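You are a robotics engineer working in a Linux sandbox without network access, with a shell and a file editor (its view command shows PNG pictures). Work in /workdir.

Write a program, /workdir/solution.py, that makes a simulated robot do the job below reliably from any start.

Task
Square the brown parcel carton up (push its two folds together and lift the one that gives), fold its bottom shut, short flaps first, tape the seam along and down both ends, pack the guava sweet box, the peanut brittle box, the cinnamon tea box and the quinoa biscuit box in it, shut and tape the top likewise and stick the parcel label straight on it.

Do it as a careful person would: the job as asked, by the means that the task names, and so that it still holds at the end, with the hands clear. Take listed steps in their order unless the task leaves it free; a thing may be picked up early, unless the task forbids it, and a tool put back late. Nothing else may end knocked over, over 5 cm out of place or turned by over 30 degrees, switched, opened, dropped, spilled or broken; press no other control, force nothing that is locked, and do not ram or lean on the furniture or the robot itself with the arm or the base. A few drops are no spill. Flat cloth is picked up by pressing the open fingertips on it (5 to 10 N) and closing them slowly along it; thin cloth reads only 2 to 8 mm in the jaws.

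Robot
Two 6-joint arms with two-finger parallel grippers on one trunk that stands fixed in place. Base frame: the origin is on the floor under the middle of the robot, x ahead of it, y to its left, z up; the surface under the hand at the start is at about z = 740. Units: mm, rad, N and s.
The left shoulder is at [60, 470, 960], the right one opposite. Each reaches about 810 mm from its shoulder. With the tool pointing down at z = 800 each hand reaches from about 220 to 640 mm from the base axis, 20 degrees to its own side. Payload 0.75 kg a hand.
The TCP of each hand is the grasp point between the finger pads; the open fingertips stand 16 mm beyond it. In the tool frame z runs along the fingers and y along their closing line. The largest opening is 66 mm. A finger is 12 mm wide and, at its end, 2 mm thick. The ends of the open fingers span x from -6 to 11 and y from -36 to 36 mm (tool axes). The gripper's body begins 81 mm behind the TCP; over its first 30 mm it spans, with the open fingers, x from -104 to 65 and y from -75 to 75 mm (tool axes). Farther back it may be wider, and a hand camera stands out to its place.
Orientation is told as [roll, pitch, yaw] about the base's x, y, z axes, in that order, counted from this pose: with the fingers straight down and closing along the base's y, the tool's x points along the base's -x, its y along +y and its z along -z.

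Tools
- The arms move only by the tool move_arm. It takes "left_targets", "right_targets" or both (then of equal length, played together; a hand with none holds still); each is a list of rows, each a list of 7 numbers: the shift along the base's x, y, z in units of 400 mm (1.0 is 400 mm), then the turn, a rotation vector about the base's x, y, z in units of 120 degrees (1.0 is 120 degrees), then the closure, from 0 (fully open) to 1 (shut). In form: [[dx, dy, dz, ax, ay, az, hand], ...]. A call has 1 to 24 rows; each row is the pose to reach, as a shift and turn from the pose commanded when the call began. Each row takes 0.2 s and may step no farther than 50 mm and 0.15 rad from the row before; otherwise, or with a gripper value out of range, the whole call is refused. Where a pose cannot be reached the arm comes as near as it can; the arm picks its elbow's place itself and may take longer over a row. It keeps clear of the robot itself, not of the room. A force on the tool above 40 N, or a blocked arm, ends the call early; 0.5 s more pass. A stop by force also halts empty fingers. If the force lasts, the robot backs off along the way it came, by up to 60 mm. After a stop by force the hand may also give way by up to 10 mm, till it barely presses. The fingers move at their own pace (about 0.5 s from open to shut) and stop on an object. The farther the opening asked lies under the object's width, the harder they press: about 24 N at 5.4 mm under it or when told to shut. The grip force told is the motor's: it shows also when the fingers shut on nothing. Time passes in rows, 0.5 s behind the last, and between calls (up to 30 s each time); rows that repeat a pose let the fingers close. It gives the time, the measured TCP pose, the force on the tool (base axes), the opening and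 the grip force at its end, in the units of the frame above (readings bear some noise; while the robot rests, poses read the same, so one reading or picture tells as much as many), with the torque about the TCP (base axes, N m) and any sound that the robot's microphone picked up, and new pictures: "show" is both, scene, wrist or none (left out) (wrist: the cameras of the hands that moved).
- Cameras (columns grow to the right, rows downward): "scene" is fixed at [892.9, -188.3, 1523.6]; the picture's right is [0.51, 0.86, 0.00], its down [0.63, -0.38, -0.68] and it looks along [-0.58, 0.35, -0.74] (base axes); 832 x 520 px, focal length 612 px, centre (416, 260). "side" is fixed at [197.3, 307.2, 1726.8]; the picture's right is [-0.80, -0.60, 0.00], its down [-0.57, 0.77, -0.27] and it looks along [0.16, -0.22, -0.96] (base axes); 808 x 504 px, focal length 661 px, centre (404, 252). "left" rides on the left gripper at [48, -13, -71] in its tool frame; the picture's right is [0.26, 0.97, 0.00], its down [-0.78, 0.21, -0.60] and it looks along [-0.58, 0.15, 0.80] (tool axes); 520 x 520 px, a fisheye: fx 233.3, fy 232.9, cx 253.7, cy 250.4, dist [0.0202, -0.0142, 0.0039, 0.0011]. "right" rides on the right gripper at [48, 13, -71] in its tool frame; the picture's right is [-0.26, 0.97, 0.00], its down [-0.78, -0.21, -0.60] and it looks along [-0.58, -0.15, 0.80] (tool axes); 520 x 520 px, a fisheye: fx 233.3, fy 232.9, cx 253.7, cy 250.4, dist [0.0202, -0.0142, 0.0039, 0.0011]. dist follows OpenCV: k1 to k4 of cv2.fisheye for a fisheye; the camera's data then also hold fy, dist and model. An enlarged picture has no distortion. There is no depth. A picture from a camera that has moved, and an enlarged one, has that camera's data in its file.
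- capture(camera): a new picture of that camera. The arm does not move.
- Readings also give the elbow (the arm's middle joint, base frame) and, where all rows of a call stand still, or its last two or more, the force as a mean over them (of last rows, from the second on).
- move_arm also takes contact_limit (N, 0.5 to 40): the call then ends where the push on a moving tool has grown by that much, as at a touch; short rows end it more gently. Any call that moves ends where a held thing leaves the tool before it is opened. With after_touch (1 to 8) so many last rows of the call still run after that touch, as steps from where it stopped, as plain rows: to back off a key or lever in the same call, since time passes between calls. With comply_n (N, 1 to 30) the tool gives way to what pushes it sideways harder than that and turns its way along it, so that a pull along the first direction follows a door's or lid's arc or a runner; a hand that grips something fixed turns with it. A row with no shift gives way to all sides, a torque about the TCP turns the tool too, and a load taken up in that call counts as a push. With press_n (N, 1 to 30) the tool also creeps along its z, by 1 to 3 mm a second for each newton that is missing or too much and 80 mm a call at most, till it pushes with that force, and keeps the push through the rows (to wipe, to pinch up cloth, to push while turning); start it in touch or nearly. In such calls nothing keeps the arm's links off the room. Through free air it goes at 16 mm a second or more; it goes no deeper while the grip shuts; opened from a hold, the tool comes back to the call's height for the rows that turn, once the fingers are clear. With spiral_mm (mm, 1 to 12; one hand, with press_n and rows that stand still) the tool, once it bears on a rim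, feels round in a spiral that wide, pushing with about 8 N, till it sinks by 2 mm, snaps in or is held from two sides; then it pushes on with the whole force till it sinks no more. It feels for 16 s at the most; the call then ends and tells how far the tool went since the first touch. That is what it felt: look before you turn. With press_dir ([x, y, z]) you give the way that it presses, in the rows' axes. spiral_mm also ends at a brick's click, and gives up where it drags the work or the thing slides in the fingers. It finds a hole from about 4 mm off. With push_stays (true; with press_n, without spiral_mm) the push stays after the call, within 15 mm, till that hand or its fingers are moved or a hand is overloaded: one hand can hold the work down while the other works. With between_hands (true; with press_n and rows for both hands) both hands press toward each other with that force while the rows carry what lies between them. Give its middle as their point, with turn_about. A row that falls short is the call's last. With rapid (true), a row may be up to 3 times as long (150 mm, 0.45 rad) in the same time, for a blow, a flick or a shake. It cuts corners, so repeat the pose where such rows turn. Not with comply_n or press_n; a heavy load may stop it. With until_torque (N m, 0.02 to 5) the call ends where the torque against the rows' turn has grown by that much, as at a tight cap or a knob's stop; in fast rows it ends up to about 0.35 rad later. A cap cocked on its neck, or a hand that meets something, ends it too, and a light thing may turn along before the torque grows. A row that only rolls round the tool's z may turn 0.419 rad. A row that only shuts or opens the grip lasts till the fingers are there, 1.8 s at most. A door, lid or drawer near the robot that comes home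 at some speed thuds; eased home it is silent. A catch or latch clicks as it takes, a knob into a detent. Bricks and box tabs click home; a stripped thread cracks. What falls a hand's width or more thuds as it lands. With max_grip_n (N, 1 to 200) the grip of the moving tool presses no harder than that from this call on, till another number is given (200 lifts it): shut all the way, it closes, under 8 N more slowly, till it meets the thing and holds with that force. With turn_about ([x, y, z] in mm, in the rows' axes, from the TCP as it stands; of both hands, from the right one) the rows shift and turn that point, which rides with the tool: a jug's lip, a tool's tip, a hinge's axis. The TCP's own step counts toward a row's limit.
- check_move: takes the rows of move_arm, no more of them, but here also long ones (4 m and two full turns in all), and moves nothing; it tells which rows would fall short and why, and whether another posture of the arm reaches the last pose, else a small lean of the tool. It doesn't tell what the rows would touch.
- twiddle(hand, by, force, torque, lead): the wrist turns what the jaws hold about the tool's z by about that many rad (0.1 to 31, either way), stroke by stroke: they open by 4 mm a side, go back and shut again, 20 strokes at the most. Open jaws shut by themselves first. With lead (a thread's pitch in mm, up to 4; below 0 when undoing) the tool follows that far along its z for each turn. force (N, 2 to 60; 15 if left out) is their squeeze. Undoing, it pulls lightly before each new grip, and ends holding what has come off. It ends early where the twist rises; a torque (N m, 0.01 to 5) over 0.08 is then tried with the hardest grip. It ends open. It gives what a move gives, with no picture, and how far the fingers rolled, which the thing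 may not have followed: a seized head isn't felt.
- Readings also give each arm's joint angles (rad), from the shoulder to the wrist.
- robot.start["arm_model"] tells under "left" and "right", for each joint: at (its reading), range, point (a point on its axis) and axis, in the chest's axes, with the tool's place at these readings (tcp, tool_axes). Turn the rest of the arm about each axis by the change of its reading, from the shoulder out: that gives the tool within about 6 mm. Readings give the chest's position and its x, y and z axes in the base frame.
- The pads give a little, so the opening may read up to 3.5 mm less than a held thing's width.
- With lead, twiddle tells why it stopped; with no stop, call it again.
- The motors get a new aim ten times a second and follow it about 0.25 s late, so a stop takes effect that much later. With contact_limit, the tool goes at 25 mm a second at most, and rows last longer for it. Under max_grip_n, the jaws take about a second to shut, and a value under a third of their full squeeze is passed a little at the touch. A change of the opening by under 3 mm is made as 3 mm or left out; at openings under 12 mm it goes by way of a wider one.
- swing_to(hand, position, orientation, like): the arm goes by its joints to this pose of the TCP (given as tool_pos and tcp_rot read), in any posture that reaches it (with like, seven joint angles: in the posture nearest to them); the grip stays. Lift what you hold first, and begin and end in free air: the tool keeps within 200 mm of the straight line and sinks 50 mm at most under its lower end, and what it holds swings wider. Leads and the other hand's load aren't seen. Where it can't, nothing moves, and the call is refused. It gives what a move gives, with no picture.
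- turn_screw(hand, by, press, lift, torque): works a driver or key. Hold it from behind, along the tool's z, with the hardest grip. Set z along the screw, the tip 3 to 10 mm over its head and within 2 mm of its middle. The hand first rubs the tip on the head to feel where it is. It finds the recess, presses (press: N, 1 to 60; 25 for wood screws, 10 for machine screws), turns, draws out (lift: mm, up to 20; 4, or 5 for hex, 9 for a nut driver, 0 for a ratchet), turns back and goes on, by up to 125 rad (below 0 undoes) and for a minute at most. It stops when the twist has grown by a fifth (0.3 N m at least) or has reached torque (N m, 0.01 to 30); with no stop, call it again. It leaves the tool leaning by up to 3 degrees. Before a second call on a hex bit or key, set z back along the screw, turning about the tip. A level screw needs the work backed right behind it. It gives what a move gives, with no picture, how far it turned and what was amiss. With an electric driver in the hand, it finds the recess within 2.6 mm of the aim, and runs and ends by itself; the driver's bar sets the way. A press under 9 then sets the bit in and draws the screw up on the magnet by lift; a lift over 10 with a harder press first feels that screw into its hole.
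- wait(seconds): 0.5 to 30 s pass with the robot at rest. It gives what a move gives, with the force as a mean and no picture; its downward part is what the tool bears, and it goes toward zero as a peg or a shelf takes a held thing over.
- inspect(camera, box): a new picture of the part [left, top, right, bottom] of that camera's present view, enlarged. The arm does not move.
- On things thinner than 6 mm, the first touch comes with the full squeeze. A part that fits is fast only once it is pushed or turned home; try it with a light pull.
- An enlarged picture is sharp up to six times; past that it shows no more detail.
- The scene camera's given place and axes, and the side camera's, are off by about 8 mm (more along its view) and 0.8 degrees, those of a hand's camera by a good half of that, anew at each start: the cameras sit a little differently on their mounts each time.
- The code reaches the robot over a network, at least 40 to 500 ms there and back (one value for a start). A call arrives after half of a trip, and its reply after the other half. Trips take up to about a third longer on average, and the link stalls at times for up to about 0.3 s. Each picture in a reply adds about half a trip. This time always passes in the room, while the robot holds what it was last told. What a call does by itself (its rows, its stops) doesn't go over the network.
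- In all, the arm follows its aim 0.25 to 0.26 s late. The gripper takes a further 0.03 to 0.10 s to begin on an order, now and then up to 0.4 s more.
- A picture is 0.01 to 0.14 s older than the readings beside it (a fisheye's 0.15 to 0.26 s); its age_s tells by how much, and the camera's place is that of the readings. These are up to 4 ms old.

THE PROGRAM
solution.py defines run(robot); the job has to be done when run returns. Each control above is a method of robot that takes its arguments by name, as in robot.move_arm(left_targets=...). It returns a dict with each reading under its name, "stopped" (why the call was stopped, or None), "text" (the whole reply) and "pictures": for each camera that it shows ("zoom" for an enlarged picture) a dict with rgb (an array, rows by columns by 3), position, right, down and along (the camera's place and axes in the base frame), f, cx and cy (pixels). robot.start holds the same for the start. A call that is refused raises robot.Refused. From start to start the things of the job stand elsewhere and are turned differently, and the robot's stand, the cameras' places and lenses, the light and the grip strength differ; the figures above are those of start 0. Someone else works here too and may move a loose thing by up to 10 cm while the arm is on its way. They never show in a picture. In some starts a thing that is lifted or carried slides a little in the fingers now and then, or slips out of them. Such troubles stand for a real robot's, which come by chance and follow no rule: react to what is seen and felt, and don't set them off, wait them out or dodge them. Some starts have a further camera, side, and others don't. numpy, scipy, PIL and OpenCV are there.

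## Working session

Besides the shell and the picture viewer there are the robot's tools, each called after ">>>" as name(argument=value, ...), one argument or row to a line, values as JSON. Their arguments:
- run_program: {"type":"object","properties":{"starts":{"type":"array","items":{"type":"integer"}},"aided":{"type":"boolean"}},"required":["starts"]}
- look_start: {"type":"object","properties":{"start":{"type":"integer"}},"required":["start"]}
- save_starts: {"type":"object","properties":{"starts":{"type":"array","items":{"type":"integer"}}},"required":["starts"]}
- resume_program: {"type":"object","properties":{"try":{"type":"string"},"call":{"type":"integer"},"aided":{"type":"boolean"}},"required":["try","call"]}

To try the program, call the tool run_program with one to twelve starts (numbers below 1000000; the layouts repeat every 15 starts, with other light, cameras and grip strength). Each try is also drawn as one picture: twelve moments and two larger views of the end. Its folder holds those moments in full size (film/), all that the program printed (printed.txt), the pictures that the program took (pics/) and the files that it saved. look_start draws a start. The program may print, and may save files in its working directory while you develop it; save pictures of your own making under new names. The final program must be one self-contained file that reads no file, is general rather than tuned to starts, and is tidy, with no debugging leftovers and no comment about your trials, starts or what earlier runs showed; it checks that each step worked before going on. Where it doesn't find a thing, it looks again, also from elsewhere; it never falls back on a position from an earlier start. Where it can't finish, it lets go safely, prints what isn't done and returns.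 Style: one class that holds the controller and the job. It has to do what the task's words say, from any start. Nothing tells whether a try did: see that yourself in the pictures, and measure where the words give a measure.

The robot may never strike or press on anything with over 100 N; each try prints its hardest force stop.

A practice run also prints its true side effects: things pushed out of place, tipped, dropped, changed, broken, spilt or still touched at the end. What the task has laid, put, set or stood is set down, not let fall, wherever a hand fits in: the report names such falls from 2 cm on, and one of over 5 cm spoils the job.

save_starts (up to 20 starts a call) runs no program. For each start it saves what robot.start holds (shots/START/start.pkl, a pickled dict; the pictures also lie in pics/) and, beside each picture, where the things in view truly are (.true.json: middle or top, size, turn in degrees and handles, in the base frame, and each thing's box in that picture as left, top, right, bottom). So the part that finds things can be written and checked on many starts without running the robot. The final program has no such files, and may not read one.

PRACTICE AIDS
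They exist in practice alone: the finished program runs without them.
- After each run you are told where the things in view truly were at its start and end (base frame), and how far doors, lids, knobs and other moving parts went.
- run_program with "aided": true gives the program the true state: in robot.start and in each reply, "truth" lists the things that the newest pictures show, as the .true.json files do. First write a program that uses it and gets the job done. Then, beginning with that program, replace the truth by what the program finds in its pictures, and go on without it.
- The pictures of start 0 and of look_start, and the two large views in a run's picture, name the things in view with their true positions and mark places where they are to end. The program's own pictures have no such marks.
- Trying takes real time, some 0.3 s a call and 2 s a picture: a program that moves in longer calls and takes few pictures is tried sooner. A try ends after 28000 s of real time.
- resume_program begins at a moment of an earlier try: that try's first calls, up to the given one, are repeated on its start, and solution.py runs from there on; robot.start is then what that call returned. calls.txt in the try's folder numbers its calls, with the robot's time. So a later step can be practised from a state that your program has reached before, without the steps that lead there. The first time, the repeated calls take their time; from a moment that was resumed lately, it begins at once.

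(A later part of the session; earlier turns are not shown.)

View /workdir/runs/079_start37/film.png

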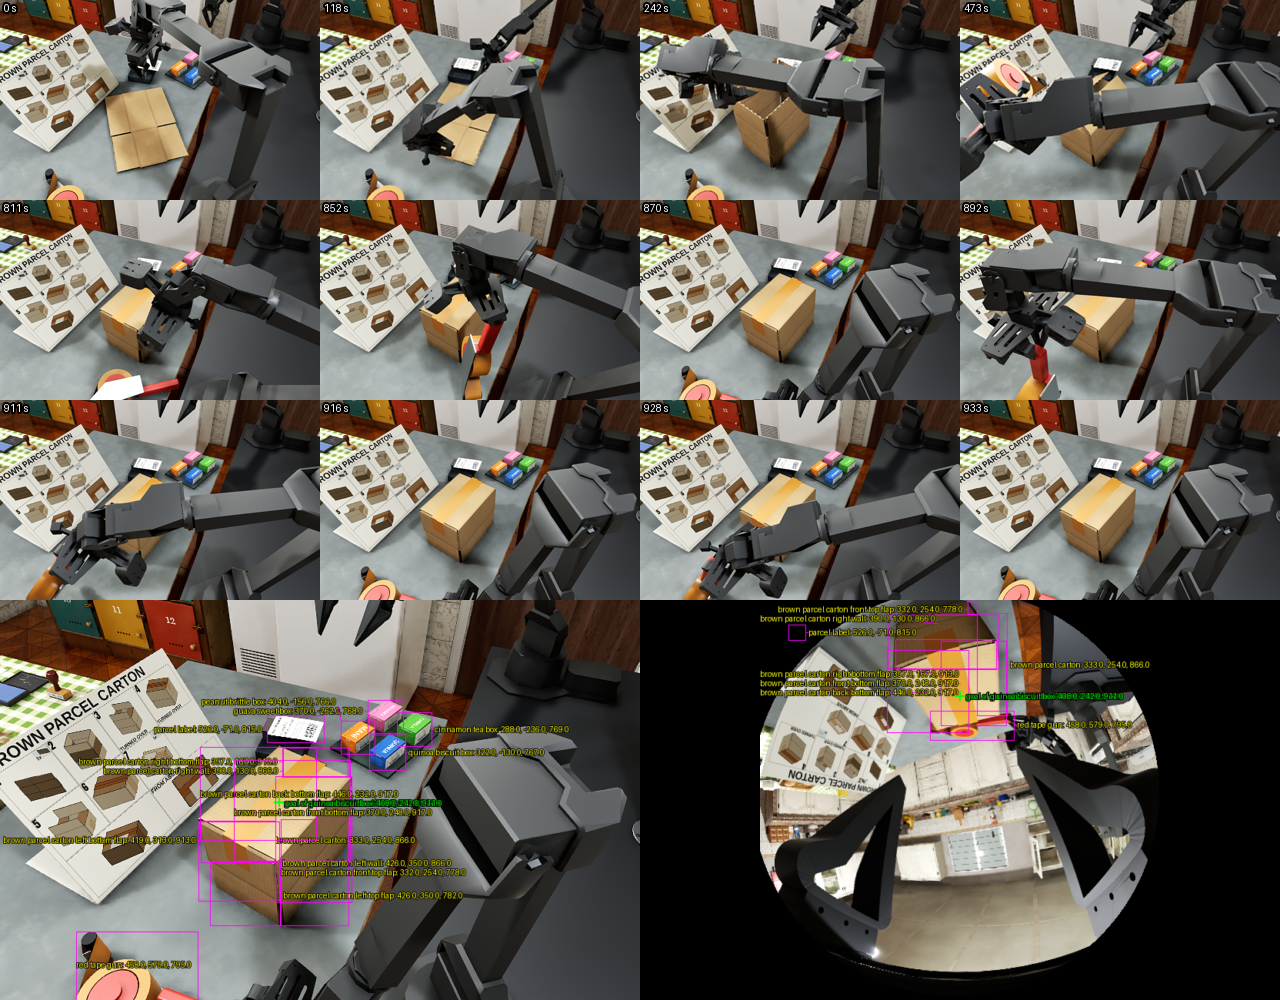

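```bash
cd /workdir; wc -l src/*.py; cat src/00_head.py
```

```text
   310 src/00_head.py
   486 src/10_control.py
   177 src/15_sight.py
    41 src/20_survey.py
   333 src/30_carton.py
   188 src/40_tape.py
   203 src/50_pack.py
   115 src/60_run.py
  1853 total
"""Square, tape, pack, close and label a parcel carton with two arms.

Lengths are mm, forces N and angles rad unless a name or a docstring says degrees.
A pose is a pair (position, rotation matrix) in the base frame.
"""
import re
from collections import namedtuple
from contextlib import suppress
from itertools import groupby, product
from operator import itemgetter

import cv2
import numpy as np
from scipy import ndimage
from scipy.sparse import csgraph
from scipy.spatial.transform import Rotation

HANDS = ("left", "right")
X, Y, Z = np.eye(3)
DOWN = np.diag([-1.0, 1.0, -1.0])
TABLE = 740.0

# Arm: link lengths, joint ranges and the stiffness of the joint servos (N mm / rad).
UPPER_ARM = np.array([59.55, 0.0, 300.0])
UPPER_LENGTH = float(np.linalg.norm(UPPER_ARM))
STRAIGHT = float(np.arctan2(UPPER_ARM[0], UPPER_ARM[2]))
FOREARM, HAND_LENGTH, FINGERTIP = 300.0, 199.8, 16.0
JOINT_RANGE = np.array([[-3.05, 3.05], [-1.81, 1.22], [0.04, 3.10],
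                        [-3.05, 3.05], [-1.83, 2.19], [-3.05, 3.05]])
STIFFNESS = np.array([86.0, 330.0, 220.0, 48.0, 105.0, 30.0]) * 1e3
# Bent less than this, the wrist is so straight that poses no longer tell its two rolls apart.
LEAST_BEND = 0.15
# The arm's weight, lumped at elbow, wrist and tool; the share of it that sags each joint and that
# comes back as friction; and the joints' friction without load (N mm).
WEIGHTS = np.array([8.0, 7.7, 3.7])
SAG, DRAG, FRICTION = np.array([[0, 0.9, 0.5, 0.4, 0.4, 0], [0, 0.42, 0, 0, 0, 0], [130, 1400, 1600, 100, 450, 80]])
OPEN, SHUT = 0.0, 1.0
TIP = np.array([3.0, 0.0, FINGERTIP])
# Balls that enclose a finger (beside its pad) and the rest of the hand: x, y, z in the tool frame, radius.
FINGER_BALLS = np.array([[3, 1, 13, 4], [3, 3, 5, 7], [2, 7, -8, 10], [1, 10, -20, 13], [1, 14, -33, 16],
                         [0, 18, -56, 22]], float)
HAND_BALLS = np.array([[x, y, -87, 21] for x in (-7, 7) for y in (-58, -29, 29, 58)]
                      + [[0, 73, -72, 7], [0, -73, -72, 7], [0, 0, -115, 38], [0, 0, -155, 34], [0, 0, -200, 34],
                         [50, 0, -75, 18], [-45, 0, -125, 20], [-82, 0, -125, 32]], float)

CAMERA = np.array([48.0, 0.0, -71.0])
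# Poses to look from at the start: x, y, z, lean, the way it leans and the hand's turn about the upright (degrees).
TOUR = {"left": [(330, 330, 1060, 0, 0, 0), (400, 600, 930, 0, 0, 0), (330, 560, 960, 35, -70, -40),
                 (420, 430, 930, 25, 180, -100), (470, 280, 900, 20, -60, -130), (400, 150, 920, 40, -70, -60),
                 (480, 200, 900, 30, 0, 10), (440, 380, 920, 25, 80, 80), (340, 250, 1000, 10, 180, 30)],
        "right": [(330, -260, 1040, 0, 0, 0), (350, -130, 920, 0, 0, 0), (440, -100, 930, 35, 40, 60),
                  (480, -200, 900, 20, 100, 130), (400, -280, 900, 30, 90, 90), (330, -330, 930, 20, 180, 30),
                  (450, -260, 900, 25, -40, -50), (400, -180, 900, 15, 180, -20), (330, -200, 1000, 15, 60, 40)]}

GOODS = {"guava sweet box": (80, 50, 38), "peanut brittle box": (75, 45, 35),
         "cinnamon tea box": (70, 50, 40), "quinoa biscuit box": (80, 45, 36)}
BOARD, CARTON_FLOOR = 9.0, 8.0
# How the left hand may hold a box that it packs: its lean (degrees), the end it faces and its shift from the middle.
PACKING_FORMS = ((10, 1, 12), (10, -1, 12))
# Hue and its tolerance (degrees) and least saturation; the label is white.
COLOURS = {"carton": (38, 17, 0.2), "gun": (0, 13, 0.3), "label": None,
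           "guava sweet box": (324, 20, 0.17), "peanut brittle box": (34, 14, 0.45),
           "cinnamon tea box": (105, 30, 0.3), "quinoa biscuit box": (214, 20, 0.3)}

# Carton: x runs across the seam, away from the robot, and y along it, to the left.
# A place is (x, y, degrees). STATION is where both hands reach all flaps and both ends of the seam.
STATION = np.array([415.0, 258.0, -12.0])
PACKING = np.array([430.0, 328.0, -12.0])
FLAPS = {"left": (0, 1), "right": (0, -1), "far": (1, 0), "near": (-1, 0)}
FLAP = 76.0
# How far the carton moves to the right as it opens.
DRIFT = 25.0
UPRIGHT, INVERTED = 103.0, 177.0
# Angle of a flap (degrees), how far from its crease a fingertip pushes it, and the force a long flap takes.
FLAP_ARC = ((0, 62, 2), (10, 61, 6), (20, 60, 7), (30, 58, 6), (45, 56, 5), (60, 53, 4), (75, 51, 3), (90, 49, 3))
# Angle of a long flap that is led by its corner, and the force on it across and down.
BEND_ARC = ((0, 0, 12), (10, 4, 13), (20, 5, 12), (30, 3, 11), (45, 1, 9), (60, 0, 7), (72, 0, 8))
# Where the creased flaps come to rest (degrees).
SHORT_REST, LONG_REST = 73, 50

# Tape gun: x runs from the middle of the handle toward the roller, z along the roll's axle.
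GUN_GRASP, GUN_HUB, GUN_ROLLER = np.array([[36, 0, 29], [124, 28, 55], [230, -32, 29]])
GUN_BALLS = np.array([[151, 28, 29, 34], [97, 28, 29, 34], [124, 55, 29, 34], [124, 1, 29, 34], [230, -32, 41, 17],
                      [230, -32, 17, 17], [190, -9, 29, 30]], float)
# How it hangs in the hand: the grasp's shift along x and z, and its droop and twist (degrees).
GUN_HOLD = np.array([-4.0, -2.0, 53.0, 0.0])
GUN_WEIGHT = 3.5
# The label's height on its feeder, and how far from the seam its middle is to lie.
LABEL_HEIGHT, LABEL_SPOT = 75.0, -33.0

Step = namedtuple("Step", "p R grip push joints", defaults=(None,) * 5)
Step.__doc__ = """A waypoint of one hand. None keeps the last value; push is the force that the hand is
to exert there; with joints (True or a posture) the way there is straight in joint space."""

Box = namedtuple("Box", "centre axes half")

Held = namedtuple("Held", "name width least down origin")
Held.__doc__ = """A thing in a hand: the opening it reads and under which it is gone, the way that is down
for it in the tool frame, and the waypoints it was taken by."""

Trouble = RuntimeError
first = itemgetter(0)


def vec(*values):
    return np.array(values, float)


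def unit(v):
    v = np.asarray(v, float)
    return v / np.linalg.norm(v, axis=-1, keepdims=True)


def turn(axis, degrees):
    return Rotation.from_rotvec(unit(axis) * np.radians(degrees)).as_matrix()


def rotvec(R):
    return Rotation.from_matrix(R).as_rotvec()


def from_rotvec(v):
    return Rotation.from_rotvec(v).as_matrix()


def heading(degrees):
    return vec(np.cos(np.radians(degrees)), np.sin(np.radians(degrees)), 0.0)


def bearing(v):
    return float(np.degrees(np.arctan2(v[1], v[0])))


def wrap(degrees, period=360.0):
    return (degrees + period / 2) % period - period / 2


def leaning(toward, degrees):
    """The direction that leans from straight down toward a level direction."""
    return unit(toward) * np.sin(np.radians(degrees)) - Z * np.cos(np.radians(degrees))


def tool_axes(z, x=None, y=None):
    """The tool orientation with the fingers along z and its x or y as near as can be to the one given."""
    z = unit(z)
    if x is not None:
        x = unit(x - z * (z @ x))
        return np.stack([x, np.cross(z, x), z], 1)
    y = unit(y - z * (z @ y))
    return np.stack([np.cross(y, z), y, z], 1)


def slanted(lean, way, roll):
    """The tool orientation that leans toward a bearing; with no roll the camera is on the upper side."""
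    return turn(Z, way) @ turn(Y, -lean) @ turn(Z, roll + 180) @ DOWN


def about(axis, angle):
    c, s = np.cos(angle), np.sin(angle)
    R = np.eye(3)
    i, j = (axis + 1) % 3, (axis + 2) % 3
    R[i, i], R[i, j], R[j, i], R[j, j] = c, -s, s, c
    return R


def side_of(hand):
    return -1.0 if hand == "left" else 1.0


def within_range(q, margin=0.0):
    return q is not None and bool(np.all(q > JOINT_RANGE[:, 0] + margin) and np.all(q < JOINT_RANGE[:, 1] - margin))


def joint_way(a, b, fractions):
    return [a + (b - a) * f for f in fractions]


def shortest_way(postures, free):
    """The shortest chain from the first posture to the second whose legs are all free; None if none is found."""
    postures, checked = np.array(postures), set()
    cost = np.linalg.norm((postures[:, None] - postures) * vec(2, 2, 1.5, 1, 1, 0.5), axis=2) + 0.2
    for _ in range(1500):
        following, chain = csgraph.dijkstra(cost, indices=1, return_predecessors=True)[1], [0]
        if following[0] < 0:
            break
        while chain[-1] != 1:
            chain.append(following[chain[-1]])
        for i, j in zip(chain, chain[1:]):
            if (i, j) not in checked and not free(postures[i], postures[j]):
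                cost[i, j] = cost[j, i] = np.inf
                break
            checked.add((i, j))
        else:
            return list(postures[chain])
    return None


def reaching(point, R, spot=TIP, **more):
    """The waypoint that brings a spot of the tool frame, the fingertips unless told, to a point."""
    return Step(point - R @ spot, R, **more)


def level_box(centre, yaw, size):
    return Box(np.asarray(centre, float), turn(Z, yaw), np.asarray(size, float) / 2)


def distance_to(boxes, points):
    """How far each of some points is from the nearest of some boxes; less than 0 inside one."""
    d = np.array([np.abs((points - box.centre) @ box.axes) - box.half for box in boxes])
    return (np.linalg.norm(np.maximum(d, 0), axis=-1) + np.minimum(d.max(-1), 0)).min(0)


def project(view, points):
    """Pixel coordinates (pixel middles at whole numbers) of points in a view."""
    d = (np.asarray(points, float) - view["p"]) @ view["R"]
    if view["dist"] is None:
        scale = 1 / np.maximum(d[..., 2], 1e-6)
    else:
        r = np.hypot(d[..., 0], d[..., 1]) + 1e-9
        angle = np.arctan2(r, d[..., 2])
        scale = angle * np.polyval([*view["dist"][::-1], 1.0], np.minimum(angle, 1.7) ** 2) / r
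    return view["centre"] + view["focal"] * d[..., :2] * scale[..., None]


def camera_rays(view, pixels):
    """Unit rays through pixels, in the camera's own axes."""
    m = (np.asarray(pixels, float) - view["centre"]) / view["focal"]
    if view["dist"] is None:
        return unit(np.concatenate([m, np.ones_like(m[..., :1])], -1))
    r = np.linalg.norm(m, axis=-1, keepdims=True) + 1e-9
    angle = r
    for _ in range(8):
        angle = r / np.polyval([*view["dist"][::-1], 1.0], angle ** 2)
    return np.concatenate([np.sin(angle) * m / r, np.cos(angle)], -1)


def placed(place, points):
    """Points of a thing's own frame, whose origin is on the table, in the base frame."""
    return vec(place[0], place[1], TABLE) + points @ about(2, np.radians(place[2])).T


def bounds(place, shape):
    """The upright box that encloses a shape and reaches down to the table."""
    low, high = shape.min((0, 1)) * vec(1, 1, 0), shape.max((0, 1))
    return level_box(placed(place, (low + high) / 2), place[2], high - low)


def sheet(corner, side, other):
    """The outline of a parallelogram. A shape is an array of such outlines."""
    f = np.linspace(0, 1, 6, endpoint=False)[:, None]
    return corner + np.vstack([f * side, side + f * other, other + (1 - f) * side, (1 - f) * other])


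def block(low, high):
    low, high = vec(*low), vec(*high)
    edges = np.diag(high - low)
    return np.array([sheet(corner, sign * edges[i - 1], sign * edges[i - 2])
                     for i in range(3) for corner, sign in ((low, 1), (high, -1))])


def tube_shape(angle, length=253.0):
    """The carton lying, with its walls at an angle (degrees); cut short, its far end is shut."""
    c, s = np.cos(np.radians(angle)), np.sin(np.radians(angle))
    corner, floor, wall, out = vec(-126.5, 110 + 75 * c, 4), -220 * Y, vec(0, -150 * c, 150 * s), vec(0, 4 * s, 4 * c)
    return np.array([sheet(corner + shift - side / 70, length * X, side * 36 / 35) for shift, side in
                     ((-4 * Z, floor), (wall + 4 * Z, floor), (out, wall), (floor - out, wall))]
                    + [sheet(corner + length * X, wall, floor)] * (length < 253))


def on_flap(flap, angle, radius, along=0.0):
    """A point of a flap's outer face, from the middle of the rim, and that face's normal."""
    out = vec(*FLAPS[flap], 0)
    c, s = np.cos(np.radians(angle)), np.sin(np.radians(angle))
    crease = out * vec(77, 112, 0) - 3.5 * abs(out[1]) * Z + along * np.abs(np.cross(Z, out))
    normal = c * out + s * Z
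    return crease + radius * (c * Z - s * out) + 2 * normal, normal


def standing_shape(height, left, right, far, near):
    """The carton standing, with the angles (degrees) of its upper flaps."""
    faces = list(block((-79, -114, 0), (79, 114, height)))
    for flap, angle in zip(FLAPS, (left, right, far, near)):
        half = 74 if flap in HANDS else 110
        corner, edge, end = (on_flap(flap, angle, *where)[0] for where in ((0, -half), (FLAP, -half), (0, half)))
        faces.append(sheet(corner + height * Z, edge - corner, end - corner))
    return np.array(faces)


def goods_shape(name, foot):
    length, width, height = GOODS[name]
    return block((-length / 2, -width / 2, foot), (length / 2, width / 2, foot + height))


def label_shape(height):
    return sheet(vec(-57, -38, height), 114 * X, 76 * Y)[None]


def gun_in_hand(hold):
    """The gun's origin and axes in the tool frame."""
    axes = turn(Y, -hold[2]) @ turn(X, 180) @ turn(Z, hold[3])
    return -axes @ (GUN_GRASP + vec(hold[0], 0, hold[1])), axes


GUN_HANDLE = block((-64, -10.5, 15), (64, 10.5, 43.5))
GUN_RED = np.vstack([GUN_HANDLE, [[GUN_HUB + 37.5 * heading(degrees) for degrees in range(0, 360, 15)]]])
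# Upside down, its handle lies lower, and its plate hides most of the hub.
GUN_RED_OVER = np.vstack([GUN_HANDLE - 8 * Z, np.maximum(GUN_RED[-1:], vec(0, 44, 0)) * vec(1, -1, 1)])
BULK = {"gun": [GUN_HANDLE, block((64, -26, 0), (180, 82, 58)), block((170, -45, 0), (243, 20, 58))],
        "label": [label_shape(LABEL_HEIGHT), block((-37, -59, 0), (89, 59, LABEL_HEIGHT + 2))]}
```

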